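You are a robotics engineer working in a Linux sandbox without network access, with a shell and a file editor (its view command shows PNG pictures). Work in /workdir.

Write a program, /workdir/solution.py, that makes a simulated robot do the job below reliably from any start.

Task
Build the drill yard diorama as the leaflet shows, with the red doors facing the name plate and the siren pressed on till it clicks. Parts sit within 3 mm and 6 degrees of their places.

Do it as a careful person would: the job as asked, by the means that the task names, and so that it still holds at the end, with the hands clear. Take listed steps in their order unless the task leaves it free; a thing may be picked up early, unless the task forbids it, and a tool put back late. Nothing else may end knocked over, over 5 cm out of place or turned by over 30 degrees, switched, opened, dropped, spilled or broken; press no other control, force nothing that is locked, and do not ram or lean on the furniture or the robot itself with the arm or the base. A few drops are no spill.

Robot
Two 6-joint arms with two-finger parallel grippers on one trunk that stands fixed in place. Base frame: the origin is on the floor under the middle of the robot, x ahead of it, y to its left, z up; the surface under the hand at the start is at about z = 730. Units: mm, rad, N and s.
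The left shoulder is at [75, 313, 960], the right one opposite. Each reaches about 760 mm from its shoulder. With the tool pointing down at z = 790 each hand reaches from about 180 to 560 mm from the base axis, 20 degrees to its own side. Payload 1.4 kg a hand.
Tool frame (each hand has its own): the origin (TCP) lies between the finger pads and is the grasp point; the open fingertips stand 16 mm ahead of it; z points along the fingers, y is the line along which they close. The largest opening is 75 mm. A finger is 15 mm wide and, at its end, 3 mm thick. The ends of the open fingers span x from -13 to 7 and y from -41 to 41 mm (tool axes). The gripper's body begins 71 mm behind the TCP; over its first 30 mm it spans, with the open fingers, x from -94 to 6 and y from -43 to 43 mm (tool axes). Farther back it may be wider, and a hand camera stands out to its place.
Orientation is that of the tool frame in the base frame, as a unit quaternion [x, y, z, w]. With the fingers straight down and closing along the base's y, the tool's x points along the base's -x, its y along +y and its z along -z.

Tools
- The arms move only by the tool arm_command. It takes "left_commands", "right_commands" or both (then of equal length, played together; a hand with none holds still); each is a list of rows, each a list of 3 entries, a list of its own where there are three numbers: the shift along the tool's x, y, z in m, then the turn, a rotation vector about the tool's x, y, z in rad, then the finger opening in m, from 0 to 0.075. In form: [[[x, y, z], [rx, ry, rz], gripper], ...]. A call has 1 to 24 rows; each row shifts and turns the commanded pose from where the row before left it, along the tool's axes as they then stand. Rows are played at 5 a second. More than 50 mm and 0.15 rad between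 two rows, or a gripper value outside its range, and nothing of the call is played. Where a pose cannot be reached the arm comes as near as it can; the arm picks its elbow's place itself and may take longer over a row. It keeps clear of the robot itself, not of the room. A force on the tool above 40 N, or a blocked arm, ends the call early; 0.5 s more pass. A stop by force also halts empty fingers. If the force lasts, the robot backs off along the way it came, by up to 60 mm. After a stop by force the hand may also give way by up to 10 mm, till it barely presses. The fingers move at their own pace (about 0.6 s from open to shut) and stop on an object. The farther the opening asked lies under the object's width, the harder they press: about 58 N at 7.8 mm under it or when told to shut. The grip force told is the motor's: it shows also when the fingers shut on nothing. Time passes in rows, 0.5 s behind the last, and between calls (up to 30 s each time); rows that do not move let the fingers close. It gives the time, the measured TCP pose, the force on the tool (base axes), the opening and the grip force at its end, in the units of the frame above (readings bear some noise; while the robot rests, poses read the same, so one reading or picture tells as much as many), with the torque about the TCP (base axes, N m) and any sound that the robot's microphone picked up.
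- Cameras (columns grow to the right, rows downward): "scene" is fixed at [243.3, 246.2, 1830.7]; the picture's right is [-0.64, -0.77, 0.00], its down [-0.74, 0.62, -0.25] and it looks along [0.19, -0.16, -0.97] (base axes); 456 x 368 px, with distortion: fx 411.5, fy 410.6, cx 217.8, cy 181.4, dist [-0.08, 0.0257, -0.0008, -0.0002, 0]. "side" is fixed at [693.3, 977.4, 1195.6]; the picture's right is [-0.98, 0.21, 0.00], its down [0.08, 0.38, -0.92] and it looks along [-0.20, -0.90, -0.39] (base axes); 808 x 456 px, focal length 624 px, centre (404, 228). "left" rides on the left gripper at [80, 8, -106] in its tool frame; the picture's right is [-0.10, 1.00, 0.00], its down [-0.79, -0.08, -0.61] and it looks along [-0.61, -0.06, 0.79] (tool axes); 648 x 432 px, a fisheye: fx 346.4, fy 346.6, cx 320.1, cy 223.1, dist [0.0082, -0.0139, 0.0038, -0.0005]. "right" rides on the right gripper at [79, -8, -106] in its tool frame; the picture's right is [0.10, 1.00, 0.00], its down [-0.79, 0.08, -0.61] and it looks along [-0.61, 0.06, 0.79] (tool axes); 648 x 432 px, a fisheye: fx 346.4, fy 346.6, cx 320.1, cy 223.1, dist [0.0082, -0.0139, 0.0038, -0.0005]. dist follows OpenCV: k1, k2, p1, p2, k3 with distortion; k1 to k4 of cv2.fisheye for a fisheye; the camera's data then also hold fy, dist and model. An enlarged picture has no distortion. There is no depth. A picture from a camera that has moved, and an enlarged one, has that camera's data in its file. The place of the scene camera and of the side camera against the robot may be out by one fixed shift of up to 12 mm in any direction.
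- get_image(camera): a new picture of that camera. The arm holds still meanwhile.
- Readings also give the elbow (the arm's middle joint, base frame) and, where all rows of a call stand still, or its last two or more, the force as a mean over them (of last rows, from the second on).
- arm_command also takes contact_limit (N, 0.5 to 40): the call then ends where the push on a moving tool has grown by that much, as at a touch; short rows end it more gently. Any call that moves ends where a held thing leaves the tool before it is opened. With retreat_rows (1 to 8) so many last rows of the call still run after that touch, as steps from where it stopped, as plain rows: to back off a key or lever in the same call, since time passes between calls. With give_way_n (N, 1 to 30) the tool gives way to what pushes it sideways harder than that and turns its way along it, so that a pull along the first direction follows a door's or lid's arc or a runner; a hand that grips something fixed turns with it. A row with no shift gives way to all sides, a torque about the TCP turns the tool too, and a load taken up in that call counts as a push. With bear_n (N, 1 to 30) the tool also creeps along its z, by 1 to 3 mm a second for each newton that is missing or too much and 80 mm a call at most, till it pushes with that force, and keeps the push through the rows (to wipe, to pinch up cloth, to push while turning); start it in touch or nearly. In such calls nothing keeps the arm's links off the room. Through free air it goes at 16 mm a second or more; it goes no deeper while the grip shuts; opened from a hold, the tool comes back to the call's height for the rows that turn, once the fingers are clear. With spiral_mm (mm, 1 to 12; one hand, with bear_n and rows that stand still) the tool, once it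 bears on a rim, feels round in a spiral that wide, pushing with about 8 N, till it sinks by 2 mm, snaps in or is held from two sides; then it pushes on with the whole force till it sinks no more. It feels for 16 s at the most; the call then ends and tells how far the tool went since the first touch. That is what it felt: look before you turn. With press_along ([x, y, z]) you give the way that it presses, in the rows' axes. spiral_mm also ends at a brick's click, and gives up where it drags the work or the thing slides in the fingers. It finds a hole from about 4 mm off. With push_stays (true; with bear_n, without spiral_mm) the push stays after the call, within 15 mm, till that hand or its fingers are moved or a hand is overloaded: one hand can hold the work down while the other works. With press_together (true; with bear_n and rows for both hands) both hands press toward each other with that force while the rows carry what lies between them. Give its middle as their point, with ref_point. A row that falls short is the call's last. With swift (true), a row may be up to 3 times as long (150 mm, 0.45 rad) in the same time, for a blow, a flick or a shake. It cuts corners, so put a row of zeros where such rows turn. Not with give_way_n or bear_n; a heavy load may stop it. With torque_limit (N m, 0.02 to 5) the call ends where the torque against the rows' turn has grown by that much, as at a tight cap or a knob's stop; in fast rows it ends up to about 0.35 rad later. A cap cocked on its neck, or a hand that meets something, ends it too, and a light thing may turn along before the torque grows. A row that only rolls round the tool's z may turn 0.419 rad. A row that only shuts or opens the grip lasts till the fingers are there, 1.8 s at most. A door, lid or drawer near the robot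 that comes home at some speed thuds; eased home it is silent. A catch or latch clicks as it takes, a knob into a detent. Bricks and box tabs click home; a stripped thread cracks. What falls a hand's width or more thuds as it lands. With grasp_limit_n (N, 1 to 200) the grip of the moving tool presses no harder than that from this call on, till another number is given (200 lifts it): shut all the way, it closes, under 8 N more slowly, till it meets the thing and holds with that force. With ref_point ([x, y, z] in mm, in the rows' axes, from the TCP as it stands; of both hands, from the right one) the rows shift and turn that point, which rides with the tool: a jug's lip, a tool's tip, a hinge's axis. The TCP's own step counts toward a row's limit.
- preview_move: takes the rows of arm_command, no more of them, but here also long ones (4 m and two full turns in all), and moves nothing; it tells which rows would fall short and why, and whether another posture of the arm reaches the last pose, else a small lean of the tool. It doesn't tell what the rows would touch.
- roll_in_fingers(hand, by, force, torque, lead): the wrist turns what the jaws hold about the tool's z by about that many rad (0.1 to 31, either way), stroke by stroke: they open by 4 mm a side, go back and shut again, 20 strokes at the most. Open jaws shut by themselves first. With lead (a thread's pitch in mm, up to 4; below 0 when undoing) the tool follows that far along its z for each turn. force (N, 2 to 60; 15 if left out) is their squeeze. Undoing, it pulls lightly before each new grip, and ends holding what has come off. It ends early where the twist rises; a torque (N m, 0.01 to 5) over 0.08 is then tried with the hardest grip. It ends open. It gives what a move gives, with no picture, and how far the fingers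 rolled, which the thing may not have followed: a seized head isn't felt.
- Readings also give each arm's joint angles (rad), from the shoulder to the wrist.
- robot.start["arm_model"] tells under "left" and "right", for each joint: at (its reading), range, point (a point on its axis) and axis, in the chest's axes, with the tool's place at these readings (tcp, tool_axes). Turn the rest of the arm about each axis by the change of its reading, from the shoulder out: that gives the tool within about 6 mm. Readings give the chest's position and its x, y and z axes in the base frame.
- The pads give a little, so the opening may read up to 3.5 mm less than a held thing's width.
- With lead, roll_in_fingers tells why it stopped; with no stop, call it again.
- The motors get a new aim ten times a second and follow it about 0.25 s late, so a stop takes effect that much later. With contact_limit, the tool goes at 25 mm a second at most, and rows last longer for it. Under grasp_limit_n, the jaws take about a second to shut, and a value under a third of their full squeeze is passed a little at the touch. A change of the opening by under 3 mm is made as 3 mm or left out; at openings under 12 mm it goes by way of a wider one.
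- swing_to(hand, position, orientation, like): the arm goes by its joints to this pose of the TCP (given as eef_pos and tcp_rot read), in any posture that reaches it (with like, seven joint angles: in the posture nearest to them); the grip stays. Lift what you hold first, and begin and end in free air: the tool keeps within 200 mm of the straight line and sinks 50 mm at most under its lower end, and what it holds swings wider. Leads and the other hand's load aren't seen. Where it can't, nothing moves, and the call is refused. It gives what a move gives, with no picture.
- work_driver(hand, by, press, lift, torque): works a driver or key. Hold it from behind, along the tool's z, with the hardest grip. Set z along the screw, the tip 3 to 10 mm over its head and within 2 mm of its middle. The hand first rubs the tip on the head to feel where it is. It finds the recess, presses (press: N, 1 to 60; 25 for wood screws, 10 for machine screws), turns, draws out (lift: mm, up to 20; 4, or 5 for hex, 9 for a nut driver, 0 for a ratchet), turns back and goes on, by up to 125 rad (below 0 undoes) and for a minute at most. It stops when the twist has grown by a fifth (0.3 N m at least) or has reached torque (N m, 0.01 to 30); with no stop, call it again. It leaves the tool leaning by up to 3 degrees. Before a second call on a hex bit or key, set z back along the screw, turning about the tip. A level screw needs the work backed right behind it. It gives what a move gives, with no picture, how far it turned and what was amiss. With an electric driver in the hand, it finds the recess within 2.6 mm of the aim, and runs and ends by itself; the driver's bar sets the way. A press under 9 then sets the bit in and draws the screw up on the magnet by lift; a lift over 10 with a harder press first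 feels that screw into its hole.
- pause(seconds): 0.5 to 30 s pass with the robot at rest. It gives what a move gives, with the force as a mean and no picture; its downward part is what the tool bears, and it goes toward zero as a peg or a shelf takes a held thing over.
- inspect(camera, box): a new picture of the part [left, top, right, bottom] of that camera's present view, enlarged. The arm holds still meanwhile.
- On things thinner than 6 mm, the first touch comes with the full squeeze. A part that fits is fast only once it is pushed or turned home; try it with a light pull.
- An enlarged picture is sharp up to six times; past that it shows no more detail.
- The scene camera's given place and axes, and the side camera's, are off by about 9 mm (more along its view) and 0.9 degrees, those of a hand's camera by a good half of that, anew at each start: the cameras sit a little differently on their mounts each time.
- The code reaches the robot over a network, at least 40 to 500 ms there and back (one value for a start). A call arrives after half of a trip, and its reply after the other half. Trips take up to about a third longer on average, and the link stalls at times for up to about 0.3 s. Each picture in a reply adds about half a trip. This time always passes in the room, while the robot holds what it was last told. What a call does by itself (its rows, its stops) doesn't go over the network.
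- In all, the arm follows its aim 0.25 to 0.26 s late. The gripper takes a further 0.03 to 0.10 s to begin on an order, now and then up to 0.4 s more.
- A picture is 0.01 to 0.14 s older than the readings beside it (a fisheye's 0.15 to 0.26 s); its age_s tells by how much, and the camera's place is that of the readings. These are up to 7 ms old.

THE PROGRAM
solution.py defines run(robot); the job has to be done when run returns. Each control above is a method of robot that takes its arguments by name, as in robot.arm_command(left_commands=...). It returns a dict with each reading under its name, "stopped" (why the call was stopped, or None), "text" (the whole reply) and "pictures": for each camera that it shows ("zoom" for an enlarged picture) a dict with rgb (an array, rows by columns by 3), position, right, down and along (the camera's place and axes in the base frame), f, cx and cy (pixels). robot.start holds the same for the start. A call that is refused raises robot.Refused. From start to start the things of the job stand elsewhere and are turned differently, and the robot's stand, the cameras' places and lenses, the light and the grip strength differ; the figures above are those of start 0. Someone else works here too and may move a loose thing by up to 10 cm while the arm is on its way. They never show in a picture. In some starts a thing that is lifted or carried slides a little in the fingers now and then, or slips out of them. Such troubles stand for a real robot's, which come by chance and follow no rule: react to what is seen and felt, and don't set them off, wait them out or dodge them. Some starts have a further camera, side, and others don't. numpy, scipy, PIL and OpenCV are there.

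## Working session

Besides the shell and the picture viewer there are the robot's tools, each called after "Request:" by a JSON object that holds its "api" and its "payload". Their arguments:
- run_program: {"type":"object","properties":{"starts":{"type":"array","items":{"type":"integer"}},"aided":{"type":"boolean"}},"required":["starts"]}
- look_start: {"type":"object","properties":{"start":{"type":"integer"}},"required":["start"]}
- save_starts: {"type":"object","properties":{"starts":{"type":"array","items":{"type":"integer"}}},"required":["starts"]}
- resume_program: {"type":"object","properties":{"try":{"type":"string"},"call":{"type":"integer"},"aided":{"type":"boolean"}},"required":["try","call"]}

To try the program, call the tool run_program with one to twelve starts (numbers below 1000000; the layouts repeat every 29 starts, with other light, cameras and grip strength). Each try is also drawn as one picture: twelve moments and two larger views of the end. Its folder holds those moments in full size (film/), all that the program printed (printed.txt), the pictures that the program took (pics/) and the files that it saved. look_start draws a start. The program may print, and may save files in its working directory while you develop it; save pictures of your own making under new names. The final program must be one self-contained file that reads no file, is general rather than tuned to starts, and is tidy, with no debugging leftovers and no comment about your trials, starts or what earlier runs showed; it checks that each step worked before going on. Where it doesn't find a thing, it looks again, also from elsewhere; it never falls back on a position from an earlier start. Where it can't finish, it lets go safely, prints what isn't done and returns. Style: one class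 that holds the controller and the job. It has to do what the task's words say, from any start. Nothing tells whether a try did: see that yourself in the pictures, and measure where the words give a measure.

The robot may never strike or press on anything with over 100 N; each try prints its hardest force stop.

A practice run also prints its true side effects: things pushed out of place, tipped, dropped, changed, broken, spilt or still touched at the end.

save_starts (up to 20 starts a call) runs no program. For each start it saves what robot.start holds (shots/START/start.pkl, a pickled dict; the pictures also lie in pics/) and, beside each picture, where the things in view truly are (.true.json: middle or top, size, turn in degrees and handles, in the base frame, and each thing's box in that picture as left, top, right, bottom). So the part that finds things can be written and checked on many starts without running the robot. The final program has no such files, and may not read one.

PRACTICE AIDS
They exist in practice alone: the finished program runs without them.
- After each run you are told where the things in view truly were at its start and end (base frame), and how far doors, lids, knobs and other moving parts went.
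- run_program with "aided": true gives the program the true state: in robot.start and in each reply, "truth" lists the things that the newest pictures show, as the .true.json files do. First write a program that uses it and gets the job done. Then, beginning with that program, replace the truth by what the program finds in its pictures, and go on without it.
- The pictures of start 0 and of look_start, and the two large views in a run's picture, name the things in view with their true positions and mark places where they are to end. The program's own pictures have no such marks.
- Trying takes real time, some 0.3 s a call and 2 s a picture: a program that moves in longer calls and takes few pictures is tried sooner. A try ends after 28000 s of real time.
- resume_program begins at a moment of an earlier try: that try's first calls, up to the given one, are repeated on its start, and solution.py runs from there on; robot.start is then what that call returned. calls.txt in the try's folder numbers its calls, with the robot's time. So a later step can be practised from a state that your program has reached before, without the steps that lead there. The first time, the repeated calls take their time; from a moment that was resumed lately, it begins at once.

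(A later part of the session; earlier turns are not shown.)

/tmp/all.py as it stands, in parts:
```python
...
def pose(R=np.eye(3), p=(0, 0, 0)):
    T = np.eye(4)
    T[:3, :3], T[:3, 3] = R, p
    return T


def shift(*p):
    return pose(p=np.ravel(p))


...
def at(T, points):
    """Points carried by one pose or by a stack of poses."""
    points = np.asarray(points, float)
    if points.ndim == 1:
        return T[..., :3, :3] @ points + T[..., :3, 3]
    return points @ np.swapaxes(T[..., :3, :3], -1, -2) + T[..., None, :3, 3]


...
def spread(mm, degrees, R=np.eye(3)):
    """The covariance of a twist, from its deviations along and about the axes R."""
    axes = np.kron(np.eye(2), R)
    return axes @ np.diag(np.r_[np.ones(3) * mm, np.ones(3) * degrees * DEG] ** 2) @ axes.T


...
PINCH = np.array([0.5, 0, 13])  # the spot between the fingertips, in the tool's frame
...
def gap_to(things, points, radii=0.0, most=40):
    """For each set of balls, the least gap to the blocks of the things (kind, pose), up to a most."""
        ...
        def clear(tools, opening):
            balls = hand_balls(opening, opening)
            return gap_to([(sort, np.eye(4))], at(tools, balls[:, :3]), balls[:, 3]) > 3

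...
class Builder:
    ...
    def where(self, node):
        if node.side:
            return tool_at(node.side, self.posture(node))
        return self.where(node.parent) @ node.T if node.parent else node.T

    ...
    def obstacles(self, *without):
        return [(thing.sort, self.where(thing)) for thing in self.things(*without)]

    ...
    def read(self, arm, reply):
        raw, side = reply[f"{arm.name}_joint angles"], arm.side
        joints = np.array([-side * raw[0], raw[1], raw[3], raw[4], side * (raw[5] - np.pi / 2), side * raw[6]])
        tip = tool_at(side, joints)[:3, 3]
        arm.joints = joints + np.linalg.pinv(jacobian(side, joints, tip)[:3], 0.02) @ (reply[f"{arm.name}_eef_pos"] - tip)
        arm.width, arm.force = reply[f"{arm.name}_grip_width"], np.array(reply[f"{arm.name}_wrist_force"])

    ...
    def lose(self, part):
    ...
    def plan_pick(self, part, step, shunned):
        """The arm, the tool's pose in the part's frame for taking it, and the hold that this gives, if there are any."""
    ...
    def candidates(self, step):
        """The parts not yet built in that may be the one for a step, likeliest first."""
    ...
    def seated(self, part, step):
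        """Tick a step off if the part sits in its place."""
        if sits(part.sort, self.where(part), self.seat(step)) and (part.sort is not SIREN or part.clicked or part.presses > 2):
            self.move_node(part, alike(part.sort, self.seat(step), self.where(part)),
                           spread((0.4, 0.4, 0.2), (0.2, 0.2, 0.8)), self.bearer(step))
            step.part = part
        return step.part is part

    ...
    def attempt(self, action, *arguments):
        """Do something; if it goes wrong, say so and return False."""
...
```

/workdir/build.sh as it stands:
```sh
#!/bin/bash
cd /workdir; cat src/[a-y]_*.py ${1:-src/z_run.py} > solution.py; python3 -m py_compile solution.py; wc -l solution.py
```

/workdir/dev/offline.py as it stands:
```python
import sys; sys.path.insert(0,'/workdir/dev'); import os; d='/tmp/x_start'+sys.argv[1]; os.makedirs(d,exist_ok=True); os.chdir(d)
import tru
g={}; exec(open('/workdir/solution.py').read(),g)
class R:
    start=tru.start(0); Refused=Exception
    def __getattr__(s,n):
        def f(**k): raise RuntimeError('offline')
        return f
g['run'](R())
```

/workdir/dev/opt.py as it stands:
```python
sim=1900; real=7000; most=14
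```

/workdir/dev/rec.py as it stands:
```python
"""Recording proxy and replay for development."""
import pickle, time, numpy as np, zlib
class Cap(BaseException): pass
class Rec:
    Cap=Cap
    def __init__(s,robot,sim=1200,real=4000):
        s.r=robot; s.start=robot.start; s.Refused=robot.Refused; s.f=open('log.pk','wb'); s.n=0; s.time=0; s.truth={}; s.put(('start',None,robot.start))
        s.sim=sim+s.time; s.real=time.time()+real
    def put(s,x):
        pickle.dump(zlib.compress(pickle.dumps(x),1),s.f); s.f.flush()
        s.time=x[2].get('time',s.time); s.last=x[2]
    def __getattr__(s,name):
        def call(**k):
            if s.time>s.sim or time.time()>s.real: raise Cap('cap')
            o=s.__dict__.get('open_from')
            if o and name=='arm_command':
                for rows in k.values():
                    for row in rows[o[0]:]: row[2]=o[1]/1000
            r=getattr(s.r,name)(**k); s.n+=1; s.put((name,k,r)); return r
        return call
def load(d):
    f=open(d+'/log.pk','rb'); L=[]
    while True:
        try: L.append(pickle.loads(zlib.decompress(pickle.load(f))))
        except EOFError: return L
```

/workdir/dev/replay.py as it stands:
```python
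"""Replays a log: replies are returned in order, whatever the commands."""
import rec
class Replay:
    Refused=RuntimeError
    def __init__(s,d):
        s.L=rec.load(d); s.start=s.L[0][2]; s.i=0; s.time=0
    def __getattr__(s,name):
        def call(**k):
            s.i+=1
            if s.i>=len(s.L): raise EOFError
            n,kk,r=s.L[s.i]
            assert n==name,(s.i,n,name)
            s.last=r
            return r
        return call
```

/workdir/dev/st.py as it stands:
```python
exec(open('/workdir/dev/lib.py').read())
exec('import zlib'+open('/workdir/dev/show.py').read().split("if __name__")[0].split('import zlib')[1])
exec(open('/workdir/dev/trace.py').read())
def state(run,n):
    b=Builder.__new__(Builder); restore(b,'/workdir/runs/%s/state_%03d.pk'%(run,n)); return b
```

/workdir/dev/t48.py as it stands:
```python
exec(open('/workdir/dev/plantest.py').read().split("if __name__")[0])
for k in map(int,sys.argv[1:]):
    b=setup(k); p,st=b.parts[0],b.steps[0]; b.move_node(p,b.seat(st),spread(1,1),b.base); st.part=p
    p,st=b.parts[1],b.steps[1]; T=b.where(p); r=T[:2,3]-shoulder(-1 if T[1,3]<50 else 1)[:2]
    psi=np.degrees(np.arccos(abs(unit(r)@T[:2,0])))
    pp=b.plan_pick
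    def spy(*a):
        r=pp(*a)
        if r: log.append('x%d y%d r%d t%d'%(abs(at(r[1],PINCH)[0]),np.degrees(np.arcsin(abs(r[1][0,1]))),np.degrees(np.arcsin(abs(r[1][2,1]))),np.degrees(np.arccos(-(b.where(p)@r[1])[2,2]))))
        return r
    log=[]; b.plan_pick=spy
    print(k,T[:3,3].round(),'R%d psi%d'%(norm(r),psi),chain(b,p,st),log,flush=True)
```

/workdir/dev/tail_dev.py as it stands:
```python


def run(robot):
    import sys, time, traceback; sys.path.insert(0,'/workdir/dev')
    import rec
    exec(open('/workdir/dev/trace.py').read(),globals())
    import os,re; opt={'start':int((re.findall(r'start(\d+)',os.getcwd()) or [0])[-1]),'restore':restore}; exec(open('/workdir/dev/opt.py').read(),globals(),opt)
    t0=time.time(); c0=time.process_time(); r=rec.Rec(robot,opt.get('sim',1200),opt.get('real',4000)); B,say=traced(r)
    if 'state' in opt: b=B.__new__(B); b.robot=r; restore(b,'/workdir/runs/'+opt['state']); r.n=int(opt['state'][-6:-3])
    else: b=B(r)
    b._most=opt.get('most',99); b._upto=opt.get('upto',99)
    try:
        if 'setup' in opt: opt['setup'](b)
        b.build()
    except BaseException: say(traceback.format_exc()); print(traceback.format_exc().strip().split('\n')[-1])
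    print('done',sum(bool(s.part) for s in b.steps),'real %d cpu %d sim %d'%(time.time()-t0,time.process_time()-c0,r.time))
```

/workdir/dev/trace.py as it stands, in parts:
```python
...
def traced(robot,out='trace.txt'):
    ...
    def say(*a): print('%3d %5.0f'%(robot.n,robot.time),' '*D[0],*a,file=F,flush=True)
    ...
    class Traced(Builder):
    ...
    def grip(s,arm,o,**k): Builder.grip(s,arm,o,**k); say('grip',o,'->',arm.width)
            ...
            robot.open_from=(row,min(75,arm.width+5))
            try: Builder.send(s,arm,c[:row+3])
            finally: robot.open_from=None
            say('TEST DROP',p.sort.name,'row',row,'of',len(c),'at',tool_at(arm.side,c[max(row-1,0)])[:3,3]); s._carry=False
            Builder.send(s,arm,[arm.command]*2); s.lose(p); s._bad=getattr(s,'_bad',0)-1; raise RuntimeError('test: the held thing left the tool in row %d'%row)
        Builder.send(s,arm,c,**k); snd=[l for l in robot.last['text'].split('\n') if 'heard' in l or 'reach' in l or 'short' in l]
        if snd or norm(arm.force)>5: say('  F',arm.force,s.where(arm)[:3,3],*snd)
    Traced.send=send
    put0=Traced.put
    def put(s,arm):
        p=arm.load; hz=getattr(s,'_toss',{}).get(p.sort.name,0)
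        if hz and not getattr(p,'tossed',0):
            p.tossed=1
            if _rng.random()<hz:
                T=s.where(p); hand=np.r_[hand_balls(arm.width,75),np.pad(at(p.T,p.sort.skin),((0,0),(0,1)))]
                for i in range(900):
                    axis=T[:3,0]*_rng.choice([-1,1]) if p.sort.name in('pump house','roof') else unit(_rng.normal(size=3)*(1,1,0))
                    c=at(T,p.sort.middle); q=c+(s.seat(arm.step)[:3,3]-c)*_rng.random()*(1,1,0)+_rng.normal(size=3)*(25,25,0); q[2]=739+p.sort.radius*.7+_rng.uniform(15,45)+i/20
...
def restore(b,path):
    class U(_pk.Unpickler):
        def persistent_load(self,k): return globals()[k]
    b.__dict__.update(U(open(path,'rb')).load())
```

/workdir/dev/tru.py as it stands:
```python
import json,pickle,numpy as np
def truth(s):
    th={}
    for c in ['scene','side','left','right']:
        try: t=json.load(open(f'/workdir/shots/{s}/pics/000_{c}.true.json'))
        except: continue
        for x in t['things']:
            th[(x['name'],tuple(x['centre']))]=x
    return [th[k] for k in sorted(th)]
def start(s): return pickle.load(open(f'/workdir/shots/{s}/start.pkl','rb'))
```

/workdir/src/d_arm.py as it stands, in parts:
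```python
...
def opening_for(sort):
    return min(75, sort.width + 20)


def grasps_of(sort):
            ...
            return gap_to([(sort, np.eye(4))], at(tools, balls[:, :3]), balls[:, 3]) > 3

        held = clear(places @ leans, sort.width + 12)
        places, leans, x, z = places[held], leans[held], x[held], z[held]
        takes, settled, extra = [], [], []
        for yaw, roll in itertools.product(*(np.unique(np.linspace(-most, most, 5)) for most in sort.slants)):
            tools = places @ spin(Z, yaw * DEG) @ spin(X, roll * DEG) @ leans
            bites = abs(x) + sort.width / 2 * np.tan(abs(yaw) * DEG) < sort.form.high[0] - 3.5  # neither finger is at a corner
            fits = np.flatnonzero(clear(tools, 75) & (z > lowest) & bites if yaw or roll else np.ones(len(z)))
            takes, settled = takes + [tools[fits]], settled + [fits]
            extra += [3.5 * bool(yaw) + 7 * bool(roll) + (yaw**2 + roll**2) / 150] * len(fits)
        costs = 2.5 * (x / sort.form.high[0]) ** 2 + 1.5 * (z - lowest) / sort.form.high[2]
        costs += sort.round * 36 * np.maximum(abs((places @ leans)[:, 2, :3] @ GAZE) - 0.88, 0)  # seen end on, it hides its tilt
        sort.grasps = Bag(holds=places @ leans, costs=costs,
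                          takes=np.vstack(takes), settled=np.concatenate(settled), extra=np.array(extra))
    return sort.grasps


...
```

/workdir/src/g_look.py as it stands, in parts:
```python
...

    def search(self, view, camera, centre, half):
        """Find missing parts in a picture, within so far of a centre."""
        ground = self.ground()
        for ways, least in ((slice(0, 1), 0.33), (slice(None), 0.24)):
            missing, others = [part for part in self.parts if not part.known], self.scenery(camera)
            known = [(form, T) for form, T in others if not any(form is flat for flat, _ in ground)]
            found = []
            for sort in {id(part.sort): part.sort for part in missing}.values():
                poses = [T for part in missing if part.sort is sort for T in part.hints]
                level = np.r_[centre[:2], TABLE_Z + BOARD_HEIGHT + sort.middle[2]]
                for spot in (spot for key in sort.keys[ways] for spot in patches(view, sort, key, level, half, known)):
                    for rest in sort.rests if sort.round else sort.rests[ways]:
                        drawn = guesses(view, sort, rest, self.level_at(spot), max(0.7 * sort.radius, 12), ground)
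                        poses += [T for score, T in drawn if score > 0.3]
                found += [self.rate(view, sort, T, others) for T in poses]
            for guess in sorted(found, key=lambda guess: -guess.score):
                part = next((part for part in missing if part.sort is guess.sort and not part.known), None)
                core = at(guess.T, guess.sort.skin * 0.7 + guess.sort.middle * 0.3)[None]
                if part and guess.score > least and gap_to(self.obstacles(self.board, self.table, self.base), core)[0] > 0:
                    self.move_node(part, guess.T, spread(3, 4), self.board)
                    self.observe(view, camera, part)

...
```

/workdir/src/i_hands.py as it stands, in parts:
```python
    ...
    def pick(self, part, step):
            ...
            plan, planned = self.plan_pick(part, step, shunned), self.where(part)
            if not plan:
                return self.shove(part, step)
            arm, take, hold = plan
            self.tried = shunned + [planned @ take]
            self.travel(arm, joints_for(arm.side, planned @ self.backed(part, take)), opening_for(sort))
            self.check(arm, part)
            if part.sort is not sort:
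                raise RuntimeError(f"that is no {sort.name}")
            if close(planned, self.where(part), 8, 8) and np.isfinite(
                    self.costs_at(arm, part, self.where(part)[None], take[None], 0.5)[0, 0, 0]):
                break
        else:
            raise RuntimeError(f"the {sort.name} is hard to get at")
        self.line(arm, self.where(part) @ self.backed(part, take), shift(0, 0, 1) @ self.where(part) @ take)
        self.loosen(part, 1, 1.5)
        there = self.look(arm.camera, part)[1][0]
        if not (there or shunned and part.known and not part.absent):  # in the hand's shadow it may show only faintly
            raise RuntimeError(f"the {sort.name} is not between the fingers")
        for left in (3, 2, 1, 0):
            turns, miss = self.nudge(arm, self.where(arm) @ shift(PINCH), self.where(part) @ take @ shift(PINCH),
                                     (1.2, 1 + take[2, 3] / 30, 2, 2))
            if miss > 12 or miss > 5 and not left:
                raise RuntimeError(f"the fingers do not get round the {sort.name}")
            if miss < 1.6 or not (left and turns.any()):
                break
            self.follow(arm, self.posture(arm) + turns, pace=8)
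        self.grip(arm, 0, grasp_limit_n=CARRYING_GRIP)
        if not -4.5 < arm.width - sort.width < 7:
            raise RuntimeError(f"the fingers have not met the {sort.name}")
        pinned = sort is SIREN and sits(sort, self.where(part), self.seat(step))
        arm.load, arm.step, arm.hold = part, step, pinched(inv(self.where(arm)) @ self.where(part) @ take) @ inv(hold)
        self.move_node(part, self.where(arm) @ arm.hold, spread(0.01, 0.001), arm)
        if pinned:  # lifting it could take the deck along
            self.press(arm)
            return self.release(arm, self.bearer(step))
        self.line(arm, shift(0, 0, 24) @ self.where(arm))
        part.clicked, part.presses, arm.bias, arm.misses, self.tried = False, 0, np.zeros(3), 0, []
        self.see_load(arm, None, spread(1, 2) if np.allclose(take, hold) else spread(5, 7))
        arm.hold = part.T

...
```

```bash
cd /workdir; awk '$1>=52 && $1<=58' runs/032_start209/trace.txt | cut -c1-150; cd dev;  python3 show.py 032_start209 56 58 66 86 cols=2 w=600 2>&1 | tail -1; python3 - <<'E'
exec(open('/workdir/dev/st.py').read())
for run,ns in (('032_start209',(52,59,69,79,89,98,108)),):
  for n in ns:
    b=state(run,n); p=b.candidates(b.steps[1])[0]; r=b.plan_pick(p,b.steps[1],list(b.tried)); T=b.where(p)
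    print(n,T[:3,3],T[:3,2],'x%d y%d r%d t%d'%(abs(at(r[1],PINCH)[0]),np.degrees(np.arcsin(abs(r[1][0,1]))),np.degrees(np.arcsin(abs(r[1][2,1]))),np.degrees(np.arccos(-(T@r[1])[2,2]))))
E
```

```text
 52   101    misfit [ 0.2 -0.   0.1] 0.1d
 52   101  SEATED water butt
 52   101  pick pump house pump house
 52   101   plan_pick pump house pump house 
 52   101     -> left at [623.6 139.5 733.3] pinch [-16.   0.  36.] tilt 38 askew
 56   119   see left base 0.66/150 3.0mm 0.4d; pump h 0.64/213 1.1mm 0.4d
 58   122   lose pump house
 58   122   found ('pump house', [637, 138, 762], 0.94)
 58   122   see left base 0.54/84 1.9mm 0.4d; NO pump h 0.06/212 1.1mm 2.2d; pump h 0.48/206 0.2mm 0.0d
 58   122   !! RuntimeError('the pump house is not between the fingers')
 58   122  withdraw left
IndexError: list index out of range
52 [623.57 139.5  733.27] [-0.01 -0.    1.  ] x15 y26 r0 t37
59 [627.83 139.64 735.86] [ 0.33 -0.06  0.94] x16 y24 r18 t32
69 [631.6  137.84 731.85] [0.19 0.01 0.98] x16 y12 r18 t45
79 [637.43 138.61 730.46] [ 0.17 -0.    0.99] x0 y12 r18 t25
89 [638.17 139.37 730.66] [ 0.17 -0.    0.99] x0 y12 r18 t39
98 [640.16 139.59 729.39] [0.16 0.   0.99] x0 y12 r18 t26
108 [640.6  139.58 729.88] [ 0.15 -0.    0.99] x0 y12 r18 t40
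```

```bash
cd /workdir/dev;  python3 show.py 032_start209 56 58 cols=2 w=600 2>&1 | tail -1
```

```text
(no output)
```

View /tmp/s.png

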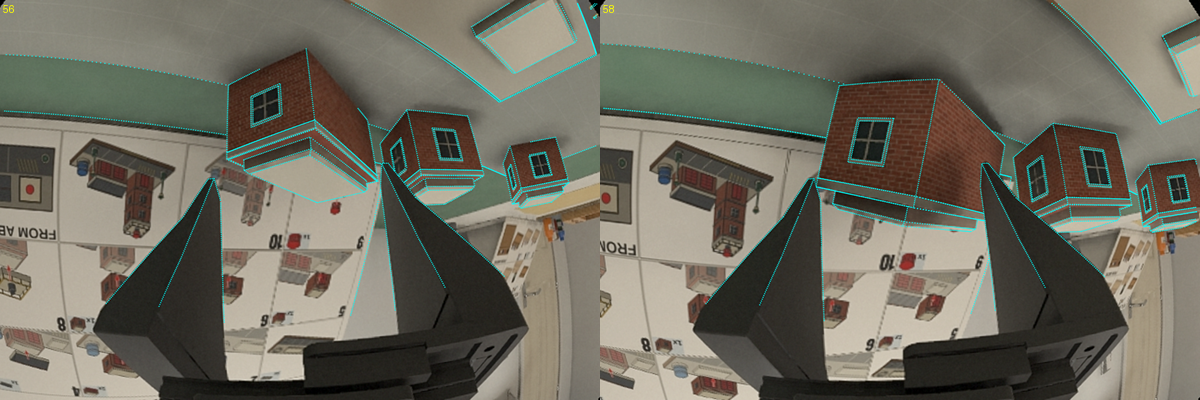

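```bash
cd /workdir; python3 - <<'E'
import sys; sys.path.insert(0,'/workdir/dev'); from ed import *
sub('g_look','''                poses = [T for part in missing if part.sort is sort for T in part.hints]
''','''                poses = [shift(0, 0, -sunk) @ T for part in missing if part.sort is sort for T in part.hints for sunk in (0, 6)]
''')
sub('g_look','''                core = at(guess.T, guess.sort.skin * 0.7 + guess.sort.middle * 0.3)[None]
                if part and guess.score > least and gap_to(self.obstacles(self.board, self.table, self.base), core)[0] > 0:
''','''                if part and guess.score > least and self.has_room(guess.sort, guess.T):
''')
sub('g_look','''    def search(self, view, camera, centre, half):
''','''    def has_room(self, sort, T):
        """Whether a part can be at a pose. Upright, it may have dropped into its seat on a part beneath it."""
        beneath = [part for part in self.parts if T[2, 2] > 0.9 and self.where(part)[2, 3] < T[2, 3] - 12]
        core = at(T, sort.skin * 0.7 + sort.middle * 0.3)
        return gap_to(self.obstacles(self.board, self.table, self.base, *beneath), core[None])[0] > 0

    def search(self, view, camera, centre, half):
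''')
E
cat > dev/t49.py <<'E'
exec(open('/workdir/dev/st.py').read())
import replay,os
run,n,upto=sys.argv[1],int(sys.argv[2]),int(sys.argv[3])
r=replay.Replay('/workdir/runs/'+run); r.i=n; r.Cap=EOFError
type(r).n=property(lambda s:s.i)
os.chdir('/tmp'); B,say=traced(r,'/tmp/trace.txt'); b=B.__new__(B); b.robot=r; restore(b,'/workdir/runs/%s/state_%03d.pk'%(run,n))
while r.i<upto:
    ok=b.attempt(b.proceed)
    if not ok:
        for a in b.arms: b.attempt(b.withdraw,a)
E
python3 dev/t49.py 032_start213 94 121; tail -5 /tmp/trace.txt | cut -c1-150
```

```text
Setback: the right arm was stopped: stopped in row 5 (right hand): the held thing left the
117     0  withdraw right
118     0   grip 68.8 -> 68.7
119     0  seek roof
122     0   see left base 0.47/229 0.9mm 0.2d; NO pump h 0.00/253 0.0mm 0.0d
122     0   found ('roof', [443, 29, 808], 1.0)
```

```bash
cd /workdir; python3 - <<'E'
import sys; sys.path.insert(0,'/workdir/dev'); from ed import *
sub('g_look','for sunk in (0, 6)]','for sunk in (0, 4)]')
E
python3 dev/t49.py 032_start213 94 121; tail -1 /tmp/trace.txt | cut -c1-150
python3 - <<'E'
import sys; sys.path.insert(0,'/workdir/dev'); from ed import *
sub('i_hands','''                raise RuntimeError(f"that is no {sort.name}")
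''','''                raise RuntimeError(f"that is no {sort.name}")
            if self.seated(part, step):
                return
''')
sub('i_hands','''        if not -4.5 < arm.width - sort.width < 7:
''','''        askew = not np.allclose(take, hold)
        if not -4.5 < arm.width - sort.width < 7 + 6 * askew:
''')
sub('i_hands','spread(1, 2) if np.allclose(take, hold) else spread(5, 7))','spread(5, 7) if askew else spread(1, 2))')
sub('d_arm','    return min(75, sort.width + 20)\n','    return 75 if sort.width > 50 else sort.width + 20\n')
sub('d_arm','''            fits = np.flatnonzero(clear(tools, 75) & (z > lowest) & bites if yaw or roll else np.ones(len(z)))
''','''            enters = clear(tools, 75) & clear(tools @ shift(0, 0, -12), 75) & clear(tools @ shift(0, 0, -24), 75)
            fits = np.flatnonzero(enters & bites & (z > lowest) if yaw or roll else np.ones(len(z)))
''')
E
(python3 dev/t48.py 3 0 17 20 28 > /tmp/a.txt &  python3 dev/t48.py 6 8 14 21 26 >/tmp/b.txt; wait); cat /tmp/a.txt /tmp/b.txt; for r in 203 206 216 208; do echo == $r; grep -B3 '!!' runs/032_start$r/trace.txt | grep -v "withdraw\|  F \|plan_p\|miss " | cut -c1-150; done
```

```text
Setback: the right arm was stopped: stopped in row 5 (right hand): the held thing left the
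122     0   found ('roof', [443, 29, 808], 1.0)
3 [ 708. -180.  736.] R658 psi77  <r 65mm tilt59 z783: 10,-41,38d 3s> R*2,1 ['x28 y12 r0 t46']
0 [674. 145. 739.] R633 psi86  <l 65mm tilt48 z766: 7,42,-38d 3s> L*1,1 L0,0 ['x28 y13 r0 t46', 'x0 y0 r0 t14']
17 [ 626. -201.  739.] R574 psi77  R*0,0 ['x0 y12 r18 t32']
20 [632. -31. 737.] R632 psi63  R*2,2 L0,0 ['x28 y26 r0 t54', 'x0 y0 r0 t22']
28 [639. -36. 736.] R636 psi70  L*1,2 ['x28 y26 r0 t54']
6 [619. 138. 739.] R581 psi78  L*3,0 ['x0 y13 r0 t37']
8 [616. -29. 739.] R618 psi64  R*1,1 ['x0 y13 r0 t52']
14 [608.  61. 739.] R597 psi57  L2,0 L0,0 ['x16 y0 r0 t37', 'x0 y0 r0 t7']
21 [ 607. -135.  739.] R571 psi81  R*0,0 ['x0 y0 r18 t28']
26 [ 624. -166.  739.] R579 psi54  R*1,1 ['x0 y13 r0 t46']
== 203
 62   119    grip 0 -> 0.0
 63   119    see left base 0.52/157 3.9mm 0.5d; NO pump h 0.22/229 17.7mm 15.8d; NO window 0.62/40 0.4mm 0.0d
 63   119    lose pump house
 63   119   !! RuntimeError('the pump house is not where it was')
--
 73   142   grip 0 -> 59.3
 73   142   !! RuntimeError('the fingers have not met the pump house')
--
 81   158   grip 0 -> 59.3
 81   158   !! RuntimeError('the fingers have not met the pump house')
== 206
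 65   116    lose pump house
 65   116    found ('pump house', [729, -173, 757], 1.0)
 65   116    see right board 0.56/87 3.6mm 0.4d; NO pump h 0.05/229 13.6mm 20.5d; pump h 0.65/231 0.5mm 0.0d
 65   116   !! RuntimeError('the pump house is not where it was')
== 216
191   319   lose window storey
191   319   found ('window storey', [377, 505, 759], 1.0)
191   319   see left base 0.30/20 0.4mm 0.0d; board 0.67/108 2.4mm 0.5d; NO window 0.04/228 3.2mm 5.9d; storey 0.63/231 0.6mm 0.1d
191   319   !! RuntimeError('the window storey is not where it was')
== 208
149   230   lose window storey
149   230   found ('window storey', [561, 181, 763], 1.0)
149   230   see left base 0.46/46 1.3mm 0.2d; NO window 0.04/235 8.1mm 4.8d; storey 0.70/229 0.3mm 0.0d
149   230   !! RuntimeError('the window storey is not where it was')
--
152   236   lose window storey
152   236   found ('window storey', [506, 213, 764], 1.0)
152   236   see left base 0.54/252 2.0mm 0.3d; NO window 0.04/228 6.6mm 7.0d; NO roof 0.49/50 0.3mm 0.0d; storey 0.60/227 0.6mm 0.1d
152   236   !! RuntimeError('the window storey is not where it was')
```

```bash
cd /workdir; awk '$1>=144 && $1<=153' runs/032_start208/trace.txt | grep -v withdraw | cut -c1-130;  awk '$1>=186 && $1<=191' runs/032_start216/trace.txt | grep -v withdraw | cut -c1-130
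```

```text
145   223    grip 75 -> 74.8
147   225    see left base 0.57/254 0.7mm 0.2d; ground 0.59/219 1.9mm 1.2d; NO pump h 0.31/51 0.3mm 0.0d; NO window 0.59/147 0.2mm
147   225    misfit [-0.  -1.1  2.6] 1.5d
147   225  SEATED ground storey
147   225  pick window storey window storey
147   225   plan_pick window storey window storey 
147   225     -> left at [592.7 163.  734.1] pinch [ 0.  0. 26.] tilt 23 
149   230   lose window storey
149   230   found ('window storey', [561, 181, 763], 1.0)
149   230   see left base 0.46/46 1.3mm 0.2d; NO window 0.04/235 8.1mm 4.8d; storey 0.70/229 0.3mm 0.0d
149   230   !! RuntimeError('the window storey is not where it was')
150   232  pick window storey window storey
150   232   plan_pick window storey window storey 
150   232     -> left at [560.8 181.2 734.3] pinch [ 0.  0. 26.] tilt 15 
152   236   lose window storey
152   236   found ('window storey', [506, 213, 764], 1.0)
152   236   see left base 0.54/252 2.0mm 0.3d; NO window 0.04/228 6.6mm 7.0d; NO roof 0.49/50 0.3mm 0.0d; storey 0.60/227 0.6mm 0.
152   236   !! RuntimeError('the window storey is not where it was')
153   239  pick window storey window storey
153   239   plan_pick window storey window storey 
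153   239     -> left at [505.9 212.6 734.7] pinch [ 0.  0. 26.] tilt 15 
187   311    grip 75 -> 74.7
189   313    see left base 0.47/249 1.0mm 0.1d; window 0.56/230 1.2mm 0.8d
189   313    misfit [0.  0.5 2.1] 0.4d
189   313  SEATED window storey
189   313  pick window storey window storey
189   313   plan_pick window storey window storey 
189   313     -> left at [378.5 446.2 732.8] pinch [ 0.  0. 26.] tilt 7 
191   319   lose window storey
191   319   found ('window storey', [377, 505, 759], 1.0)
191   319   see left base 0.30/20 0.4mm 0.0d; board 0.67/108 2.4mm 0.5d; NO window 0.04/228 3.2mm 5.9d; storey 0.63/231 0.6mm 0.1d
191   319   !! RuntimeError('the window storey is not where it was')
```

```bash
cd /workdir; python3 - <<'E'
s=open('dev/trace.py').read()
s=s.replace("    put0=Traced.put\n","""    def late(name):
        f=getattr(Traced,name)
        def g(s,arm,target):
            p=arm.load; hz=getattr(s,'_late',{}).get(name,{}).get(p.sort.name,0)
            if hz and target.depth and not getattr(p,'late'+name,0):
                setattr(p,'late'+name,1)
                if _rng.random()<hz:
                    say('TEST LATE',name,p.sort.name); s.grip(arm,min(75,arm.width+6)); s.lose(p); s._bad=getattr(s,'_bad',0)-1; raise RuntimeError('test: late')
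            return f(s,arm,target)
        setattr(Traced,name,g)
    late('aim'); late('lower')
    put0=Traced.put
""")
open('dev/trace.py','w').write(s)
open('dev/opt.py','w').write('''sim=1700; real=6000; most=12
def setup(b,start=start):
    names=['water butt','pump house','roof','ground storey','window storey','roof deck','siren','lantern post']
    b._late={'lower':dict.fromkeys(names,1)} if start%2==0 else {'aim':dict.fromkeys(names,.8)}
''')
E
./build.sh dev/tail_dev.py; timeout 500 python3 dev/offline.py 150 | uniq -c | tail -3
```

```text
2056 solution.py
     13 Setback: offline
      1 rec.Cap: setbacks
      1 done 0 real 0 cpu 0 sim 0
```

Request:
{"api": "run_program", "payload": {"starts": [240,241,242,243,244,247], "aided": true}}

```text
start 240: the program ran to its end; ended at 726 s after 478 calls; force stops 0; side effects: none; picture: runs/033_start240/film.png
truly, at the start (base frame, mm): tower ground storey middle [333.0, 28.0, 768.0], turned 72.0 degrees; tower window storey middle [583.0, 344.0, 768.0], turned 89.0 degrees; tower window storey middle [435.0, 408.0, 765.0], turned 41.0 degrees; tower roof deck middle [333.0, 323.0, 754.0], turned -73.0 degrees; model pump house middle [616.0, -29.0, 767.0], turned -90.0 degrees; pump house roof middle [467.0, -212.0, 752.0], turned -90.0 degrees; model water butt middle [422.0, -408.0, 744.0], turned 6.0 degrees; model lantern post middle [492.0, -317.0, 787.0], turned -90.0 degrees; model lantern post middle [552.0, -317.0, 787.0], turned -90.0 degrees; model siren middle [323.0, -114.0, 748.0], turned 32.0 degrees
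truly, at the end (base frame, mm): tower ground storey middle [486.0, 75.0, 782.0], turned -90.0 degrees; tower window storey middle [486.0, 75.0, 832.0], turned 0.0 degrees; tower window storey middle [485.0, 76.0, 882.0], turned -90.0 degrees; tower roof deck middle [485.0, 76.0, 918.0], turned 0.0 degrees; model pump house middle [488.0, -25.0, 781.0], turned -90.0 degrees; pump house roof middle [488.0, -25.0, 814.0], turned 90.0 degrees; model water butt middle [496.0, -101.0, 772.0], turned 126.0 degrees; model lantern post middle [416.0, 111.0, 792.0], turned -177.0 degrees; model lantern post middle [416.0, -105.0, 792.0], turned 179.0 degrees; model siren middle [485.0, 76.0, 936.0], turned 66.0 degrees; diorama base middle [462.0, 3.0, 750.0], turned -90.0 degrees; diorama project board middle [462.0, 3.0, 739.0], turned -90.0 degrees
Setback: the storey is not where it was
Setback: the lantern post is not where it was
The diorama is built.
done 10 real 1436 cpu 132 sim 725

start 241: the program ran to its end; ended at 804 s after 441 calls; force stops 0; side effects: none; picture: runs/033_start241/film.png
truly, at the start (base frame, mm): tower ground storey middle [362.0, 303.0, 768.0], turned -90.0 degrees; tower window storey middle [541.0, 224.0, 768.0], turned 28.0 degrees; tower window storey middle [565.0, 109.0, 768.0], turned -10.0 degrees; tower roof deck middle [335.0, 474.0, 754.0], turned 55.0 degrees; model pump house middle [585.0, -197.0, 765.0], turned 7.0 degrees; pump house roof middle [248.0, -57.0, 752.0], turned 157.0 degrees; model water butt middle [346.0, -236.0, 758.0], turned -166.0 degrees; model lantern post middle [442.0, -217.0, 787.0], turned -90.0 degrees; model lantern post middle [502.0, -217.0, 787.0], turned -90.0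 degrees; model siren middle [242.0, 24.0, 739.0], turned 49.0 degrees; diorama base middle [412.0, 103.0, 750.0], turned -90.0 degrees; diorama project board middle [412.0, 103.0, 739.0], turned -90.0 degrees
truly, at the end (base frame, mm): tower ground storey middle [436.0, 175.0, 782.0], turned -90.0 degrees; tower window storey middle [437.0, 175.0, 832.0], turned 0.0 degrees; tower window storey middle [437.0, 175.0, 882.0], turned 0.0 degrees; tower roof deck middle [437.0, 175.0, 918.0], turned 0.0 degrees; model pump house middle [438.0, 76.0, 781.0], turned -90.0 degrees; pump house roof middle [438.0, 75.0, 814.0], turned -90.0 degrees; model water butt middle [446.0, -1.0, 772.0], turned -136.0 degrees; model lantern post middle [442.0, -217.0, 787.0], turned -90.0 degrees; model lantern post middle [502.0, -217.0, 787.0], turned -90.0 degrees; model siren middle [421.0, 160.0, 926.0], turned -79.0 degrees
Setback: the roof deck is not where it was
Setback: the right arm was stopped: stopped in row 1 (right hand): the held thing left the
Setback: the fingers do not get round the siren
Setback: the siren is nowhere to be seen
Setback: the siren is nowhere to be seen
Setback: the siren is nowhere to be seen
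Setback: the siren is nowhere to be seen
Setback: the siren is nowhere to be seen
Setback: the siren is nowhere to be seen
Setback: the siren is nowhere to be seen
Not in place: siren, lantern post, lantern post.
done 7 real 1514 cpu 171 sim 804

start 242: the program ran to its end; ended at 856 s after 378 calls; force stops 0; side effects: none; picture: runs/033_start242/film.png
truly, at the start (base frame, mm): tower ground storey middle [240.0, 248.0, 766.0], turned -89.0 degrees; tower window storey middle [428.0, 318.0, 768.0], turned -167.0 degrees; tower window storey middle [540.0, 298.0, 768.0], turned 180.0 degrees; tower roof deck middle [340.0, 360.0, 754.0], turned -32.0 degrees; model pump house middle [533.0, -94.0, 767.0], turned -103.0 degrees; pump house roof middle [344.0, -137.0, 752.0], turned 177.0 degrees; model water butt middle [276.0, -251.0, 758.0], turned -11.0 degrees; model lantern post middle [442.0, -267.0, 787.0], turned -90.0 degrees; model lantern post middle [502.0, -267.0, 787.0], turned -90.0 degrees; model siren middle [235.0, -172.0, 739.0], turned -10.0 degrees; diorama base middle [412.0, 53.0, 750.0], turned -90.0 degrees; diorama project board middle [412.0, 53.0, 739.0], turned -90.0 degrees; diorama leaflet middle [717.0, -62.0, 863.0], turned -88.0 degrees
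truly, at the end (base frame, mm): tower ground storey middle [436.0, 125.0, 782.0], turned -90.0 degrees; tower window storey middle [435.0, 125.0, 882.0], turned 180.0 degrees; tower window storey middle [435.0, 124.0, 832.0], turned 90.0 degrees; tower roof deck middle [436.0, 125.0, 918.0], turned 0.0 degrees; model pump house middle [438.0, 25.0, 781.0], turned -90.0 degrees; pump house roof middle [438.0, 25.0, 814.0], turned -90.0 degrees; model water butt middle [446.0, -51.0, 772.0], turned 91.0 degrees; model lantern post middle [384.0, 156.0, 797.0], turned -49.0 degrees; model lantern post middle [502.0, -267.0, 787.0], turned -90.0 degrees; model siren middle [436.0, 125.0, 936.0], turned 63.0 degrees
Setback: the storey is not where it was
Setback: the left arm was stopped: stopped in row 4 (left hand): the held thing left the t
Setback: the lantern post is not where it was
Setback: the lantern post is not where it was
Setback: the lantern post is not where it was
Setback: the lantern post is not where it was
Setback: the lantern post is not where it was
Setback: the lantern post is not where it was
Setback: the lantern post is not where it was
Setback: no hand can take the lantern post to its place
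Setback: no hand can take the lantern post to its place
Not in place: lantern post, lantern post.
done 8 real 1467 cpu 131 sim 855

start 243: the program ran to its end; ended at 472 s after 225 calls; force stops 0; side effects: none; picture: runs/033_start243/film.png
truly, at the start (base frame, mm): tower ground storey middle [242.0, 156.0, 766.0], turned -119.0 degrees; tower window storey middle [508.0, 272.0, 768.0], turned 49.0 degrees; tower window storey middle [567.0, -9.0, 768.0], turned -9.0 degrees; tower roof deck middle [310.0, 356.0, 754.0], turned -18.0 degrees; model pump house middle [587.0, -306.0, 765.0], turned 6.0 degrees; pump house roof middle [426.0, -213.0, 752.0], turned -90.0 degrees; model water butt middle [337.0, -312.0, 758.0], turned 149.0 degrees; model lantern post middle [442.0, -317.0, 787.0], turned -90.0 degrees; model lantern post middle [502.0, -317.0, 787.0], turned -90.0 degrees; model siren middle [292.0, -211.0, 748.0], turned -23.0 degrees; diorama base middle [412.0, 3.0, 750.0], turned -90.0 degrees; diorama project board middle [412.0, 3.0, 739.0], turned -90.0 degrees
truly, at the end (base frame, mm): tower ground storey middle [242.0, 156.0, 766.0], turned -119.0 degrees; tower window storey middle [508.0, 272.0, 768.0], turned 49.0 degrees; tower window storey middle [567.0, -9.0, 768.0], turned -8.0 degrees; tower roof deck middle [310.0, 356.0, 754.0], turned -17.0 degrees; model pump house middle [438.0, -25.0, 781.0], turned -90.0 degrees; pump house roof middle [331.0, -31.0, 761.0], turned -90.0 degrees; model water butt middle [446.0, -101.0, 772.0], turned 49.0 degrees; model lantern post middle [442.0, -317.0, 787.0], turned -90.0 degrees; model lantern post middle [502.0, -317.0, 787.0], turned -90.0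 degrees; model siren middle [292.0, -211.0, 748.0], turned -23.0 degrees; diorama base middle [412.0, 3.0, 750.0], turned -90.0 degrees; diorama project board middle [412.0, 3.0, 739.0], turned -90.0 degrees
Setback: the roof is not where it was
Setback: the roof is not where it was
Setback: the fingers have not met the roof
Setback: the fingers have not met the roof
Setback: the fingers have not met the roof
Setback: the right arm was stopped: stopped in row 1 (right hand): the held thing left the
Setback: the roof is not where it was
Setback: the fingers do not get round the roof
Setback: the fingers have not met the roof
Not in place: roof, ground storey, window storey, window storey, roof deck, siren, lantern
done 2 real 899 cpu 132 sim 471

start 244: the program ran to its end; ended at 705 s after 345 calls; force stops 0; side effects: none; picture: runs/033_start244/film.png
truly, at the start (base frame, mm): tower ground storey middle [308.0, 255.0, 768.0], turned 89.0 degrees; tower window storey middle [543.0, 116.0, 768.0], turned -31.0 degrees; tower window storey middle [520.0, 421.0, 768.0], turned -169.0 degrees; tower roof deck middle [321.0, 370.0, 754.0], turned -59.0 degrees; model pump house middle [542.0, -79.0, 767.0], turned -85.0 degrees; pump house roof middle [243.0, -18.0, 751.0], turned 179.0 degrees; model water butt middle [328.0, -291.0, 758.0], turned -88.0 degrees; model lantern post middle [442.0, -267.0, 787.0], turned -90.0 degrees; model lantern post middle [502.0, -267.0, 787.0], turned -90.0 degrees; model siren middle [384.0, -171.0, 748.0], turned 28.0 degrees; diorama base middle [412.0, 53.0, 750.0], turned -90.0 degrees; diorama project board middle [412.0, 53.0, 739.0], turned -90.0 degrees; diorama leaflet middle [743.0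, 61.0, 863.0], turned -79.0 degrees
truly, at the end (base frame, mm): tower ground storey middle [436.0, 125.0, 782.0], turned -89.0 degrees; tower window storey middle [436.0, 125.0, 832.0], turned -89.0 degrees; tower window storey middle [437.0, 125.0, 882.0], turned 92.0 degrees; tower roof deck middle [437.0, 125.0, 918.0], turned -88.0 degrees; model pump house middle [438.0, 25.0, 781.0], turned -90.0 degrees; pump house roof middle [438.0, 25.0, 814.0], turned -91.0 degrees; model water butt middle [446.0, -51.0, 772.0], turned 155.0 degrees; model lantern post middle [366.0, 161.0, 792.0], turned -73.0 degrees; model lantern post middle [366.0, -55.0, 792.0], turned 151.0 degrees; model siren middle [437.0, 125.0, 936.0], turned 1.0 degrees
Setback: the lantern post is not between the fingers
Setback: the lantern post is not where it was
Setback: the lantern post is not where it was
The diorama is built.
done 10 real 1290 cpu 102 sim 705

start 247: the program ran to its end; ended at 578 s after 334 calls; force stops 0; side effects: none; picture: runs/033_start247/film.png
truly, at the start (base frame, mm): tower ground storey middle [288.0, 118.0, 768.0], turned 63.0 degrees; tower window storey middle [507.0, 377.0, 768.0], turned 148.0 degrees; tower window storey middle [563.0, 216.0, 768.0], turned -140.0 degrees; tower roof deck middle [293.0, 284.0, 754.0], turned 59.0 degrees; model pump house middle [600.0, -294.0, 764.0], turned -160.0 degrees; pump house roof middle [434.0, -207.0, 752.0], turned 9.0 degrees; model water butt middle [340.0, -393.0, 749.0], turned 52.0 degrees; model lantern post middle [442.0, -317.0, 787.0], turned -90.0 degrees; model lantern post middle [502.0, -317.0, 787.0], turned -90.0 degrees; model siren middle [317.0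, -190.0, 748.0], turned 140.0 degrees; diorama base middle [412.0, 3.0, 750.0], turned -90.0 degrees; diorama project board middle [412.0, 3.0, 739.0], turned -90.0 degrees
truly, at the end (base frame, mm): tower ground storey middle [436.0, 75.0, 782.0], turned -90.0 degrees; tower window storey middle [435.0, 75.0, 882.0], turned 180.0 degrees; tower window storey middle [435.0, 75.0, 832.0], turned 180.0 degrees; tower roof deck middle [435.0, 75.0, 918.0], turned 90.0 degrees; model pump house middle [438.0, -25.0, 781.0], turned -90.0 degrees; pump house roof middle [438.0, -25.0, 814.0], turned 90.0 degrees; model water butt middle [446.0, -101.0, 772.0], turned -59.0 degrees; model lantern post middle [442.0, -317.0, 787.0], turned -90.0 degrees; model lantern post middle [502.0, -317.0, 787.0], turned -90.0 degrees; model siren middle [448.0, 87.0, 925.0], turned 156.0 degrees; diorama base middle [412.0, 3.0, 750.0], turned -90.0 degrees; diorama project board middle [412.0, 3.0, 739.0], turned -90.0 degrees
Setback: the water butt is not where it was
Setback: the siren is nowhere to be seen
Setback: the siren is nowhere to be seen
Setback: the siren is nowhere to be seen
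Setback: the siren is nowhere to be seen
Setback: the siren is nowhere to be seen
Setback: the siren is nowhere to be seen
Setback: the siren is nowhere to be seen
Setback: the siren is nowhere to be seen
Setback: the siren is nowhere to be seen
Not in place: siren, lantern post, lantern post.
done 7 real 1048 cpu 99 sim 577
```

```bash
cd /workdir; for r in 241 247; do echo == $r; awk '/TEST LATE aim siren/{f=1} f' runs/033_start$r/trace.txt | grep -v "withdraw\|  F \|plan_p\|miss " | cut -c1-130 | head -22; done
```

```text
== 241
372   684   TEST LATE aim siren
373   687   grip 26.0 -> 26.0
373   687   lose siren
373   687   !! RuntimeError('test: late')
374   688   grip 46.0 -> 46.0
375   690  seek siren
377   692   see left base 0.51/217 0.4mm 0.1d; NO ground 0.47/20 0.0mm 0.0d
377   692   overview
385   695    see scene base 0.50/246 0.0mm 0.0d; board 0.44/245 0.1mm 0.0d; NO pump h 0.65/51 0.0mm 0.0d; NO ground 0.35/139 0.0mm
387   700   see right base 0.40/238 0.5mm 0.1d
389   703   see right 
392   708   see left 
394   712   see left base 0.64/86 1.0mm 0.1d; board 0.71/236 2.0mm 0.3d
397   718   see right base 0.40/240 3.4mm 0.4d
399   721   see right base 0.36/239 3.4mm 0.3d; NO pump h 0.33/62 0.2mm 0.0d
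402   728   see left base 0.51/252 3.3mm 0.4d; NO pump h 0.44/105 0.1mm 0.0d; NO window 0.63/120 0.3mm 0.0d; NO window 0.51/158 0.
405   736   see left base 0.54/220 3.1mm 0.4d
405   736  seek siren
408   746   see right base 0.42/249 2.3mm 0.2d; NO pump h 0.38/103 0.1mm 0.0d
408   746   overview
416   751    see scene base 0.51/247 0.0mm 0.0d; board 0.44/245 0.1mm 0.0d; NO pump h 0.66/51 0.0mm 0.0d; NO ground 0.38/139 0.0mm
418   755   see right base 0.42/238 0.5mm 0.1d
== 247
264   459   TEST LATE aim siren
265   462   grip 25.6 -> 25.6
265   462   lose siren
265   462   !! RuntimeError('test: late')
266   463   grip 45.6 -> 45.6
267   464  seek siren
269   467   see left base 0.42/248 0.9mm 0.0d; NO pump h 0.40/221 0.1mm 0.0d
269   467   overview
278   471    see scene base 0.46/250 0.1mm 0.0d; board 0.46/245 0.1mm 0.0d; NO pump h 0.42/249 0.0mm 0.0d
280   475   see right base 0.46/115 4.0mm 0.5d
282   478   see right base 0.38/13 1.9mm 0.2d; board 0.72/244 1.9mm 0.2d
285   484   see left base 0.57/18 0.8mm 0.1d; board 0.62/238 3.0mm 0.3d
287   487   see left base 0.57/100 1.0mm 0.3d; board 0.70/210 2.3mm 0.7d
290   494   see right base 0.42/250 2.4mm 0.4d
292   497   see right base 0.41/239 1.8mm 0.3d; NO pump h 0.33/63 0.3mm 0.0d
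295   505   see left base 0.46/250 1.3mm 0.4d; NO roof 0.42/20 0.1mm 0.0d
298   514   see left base 0.50/218 1.6mm 0.2d; board 0.69/202 2.0mm 0.3d; NO window 0.39/166 0.1mm 0.1d
298   514  seek siren
300   519   see left base 0.53/247 2.9mm 0.3d
300   519   overview
309   523    see scene base 0.46/250 0.1mm 0.0d; board 0.45/245 0.1mm 0.0d; NO pump h 0.43/250 0.0mm 0.0d
311   528   see right base 0.46/127 3.1mm 0.4d
```

```bash
cd /workdir; sed -n '/^def patches/,$p' src/c_vision.py
```

```text
def patches(view, sort, key, centre, half, known):
    """The likeliest places, on a level around the centre, where a key colour of a sort shows outside known things."""
    cell = np.clip(sort.radius / 25, 1.5, 5)
    grid, eye = level_grid(centre, half, cell), view.T[:3, 3]
    off = seen_tints(view, grid, 1.5)[..., None, :] - tints(np.multiply([key, GREY, CLOTH], 0.95))
    sharp = norm(off / (0.3, 0.04, 0.04))
    coarse = grid[::3, ::3]
    free = cast(known, eye, unit(coarse.reshape(-1, 3) - eye))[2].reshape(coarse.shape[:2]) < 0
    free = cv2.resize(cv2.erode(free.astype(np.uint8), np.ones((3, 3))), grid.shape[1::-1])
    likeness = np.exp(-0.5 * norm(off[..., 0, :] / TINT_SCALE) ** 2) * (sharp.argmin(-1) == 0)
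    likeness *= free * inside(view, project(view, grid))
    width = min(sort.radius, 1.5 * sort.form.high[0]) / cell
    heat = cv2.GaussianBlur(likeness.astype(np.float32), (0, 0), width / 2)
    peaks = np.argwhere((heat == cv2.dilate(heat, np.ones((int(width) | 1,) * 2))) & (heat > 0.008))
    return [grid[i, j] for i, j in sorted(peaks, key=lambda p: -heat[p[0], p[1]])[:8 if key in (BRICK, STONE) else 4]]


def guesses(view, sort, rest, centre, half, ground, count=2):
    """The poses of a thing, lying in one way on the level of the centre, whose drawings best match the picture."""
    cell, eye = max(sort.radius / 16, 1.0), view.T[:3, 3]
    middle = at(rest, sort.middle)
    grid = level_grid(centre + Z * middle[2], np.add(half, 1.2 * sort.radius), cell)
    seen = np.ascontiguousarray(seen_tints(view, grid, cell) / TINT_SCALE, np.float32)
    patch = level_grid(centre + Z * middle[2], 1.2 * sort.radius, cell / 2)
    size = (len(patch) + 1) // 2
    rays = unit(patch.reshape(-1, 3) - eye)
    behind = cast(ground, eye, rays)[1]
    period = 360 // len(sort.turns) if abs(rest[2, 2]) > 0.99 else 360
    found = []
    for yaw in np.arange(0, period, 15):
        T = shift(centre) @ spin(Z, yaw * DEG) @ shift(-middle[0], -middle[1], 0) @ rest
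        _, colour, which = cast([(sort.form, T)], eye, rays)
        drawn = np.where(which[:, None] == 0, colour, behind).reshape(patch.shape).astype(np.float32)
        drawn = tints(cv2.GaussianBlur(drawn, (0, 0), 1.1)[::2, ::2]) / TINT_SCALE
        mask = cv2.dilate((which == 0).reshape(patch.shape[:2]).astype(np.uint8), np.ones((11, 11)))[::2, ::2]
        score = np.nan_to_num(cv2.matchTemplate(seen, drawn, cv2.TM_CCOEFF_NORMED, mask=mask), posinf=0)
        i, j = np.unravel_index(score.argmax(), score.shape)
        found.append((score[i, j], shift(grid[i + size // 2, j + size // 2] - centre - Z * middle[2]) @ T))
    return sorted(found, key=lambda guess: -guess[0])[:count]


def mosaic(whole, parts):
    """Enlarged pictures of one camera, joined into a single one."""
    f = parts[0].f
    corners = np.array([(corner - p.c) / p.f * f for p in parts for corner in (np.zeros(2), p.rgb.shape[1::-1])])
    size = tuple(np.ptp(corners, axis=0).astype(int))
    view = Bag(T=whole.T, f=f, c=-corners.min(0), model=None, dist=None, blurred={}, cast=whole.cast)
    pixels = np.stack(np.meshgrid(*map(np.arange, size)), -1)
    view.rgb = sample(whole, project(whole, whole.T[:3, 3] + rays_through(view, pixels))).astype(np.uint8)
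    for p in parts:
        warp = np.c_[np.diag(f / p.f), view.c - p.c * f / p.f]
        cv2.warpAffine(p.rgb, warp, size, view.rgb, borderMode=cv2.BORDER_TRANSPARENT)
    return view
```

```bash
cd /workdir/dev; python3 - <<'E'
exec(open('/workdir/dev/st.py').read())
import rec
ims=[]
for run,ns,box in (('033_start241',(372,377),None),('033_start247',(264,269),None)):
    L=rec.load('/workdir/runs/'+run)
    for n in ns:
        while 'pictures' not in L[n][2] or not L[n][2]['pictures']: n-=1
        p=list(L[n][2]['pictures'].values())[0]; ims.append(cv2.resize(p['rgb'],(540,360)))
cv2.imwrite('/tmp/s.png',np.vstack([np.hstack(ims[:2]),np.hstack(ims[2:])])[...,::-1])
E
```

```text
(no output)
```

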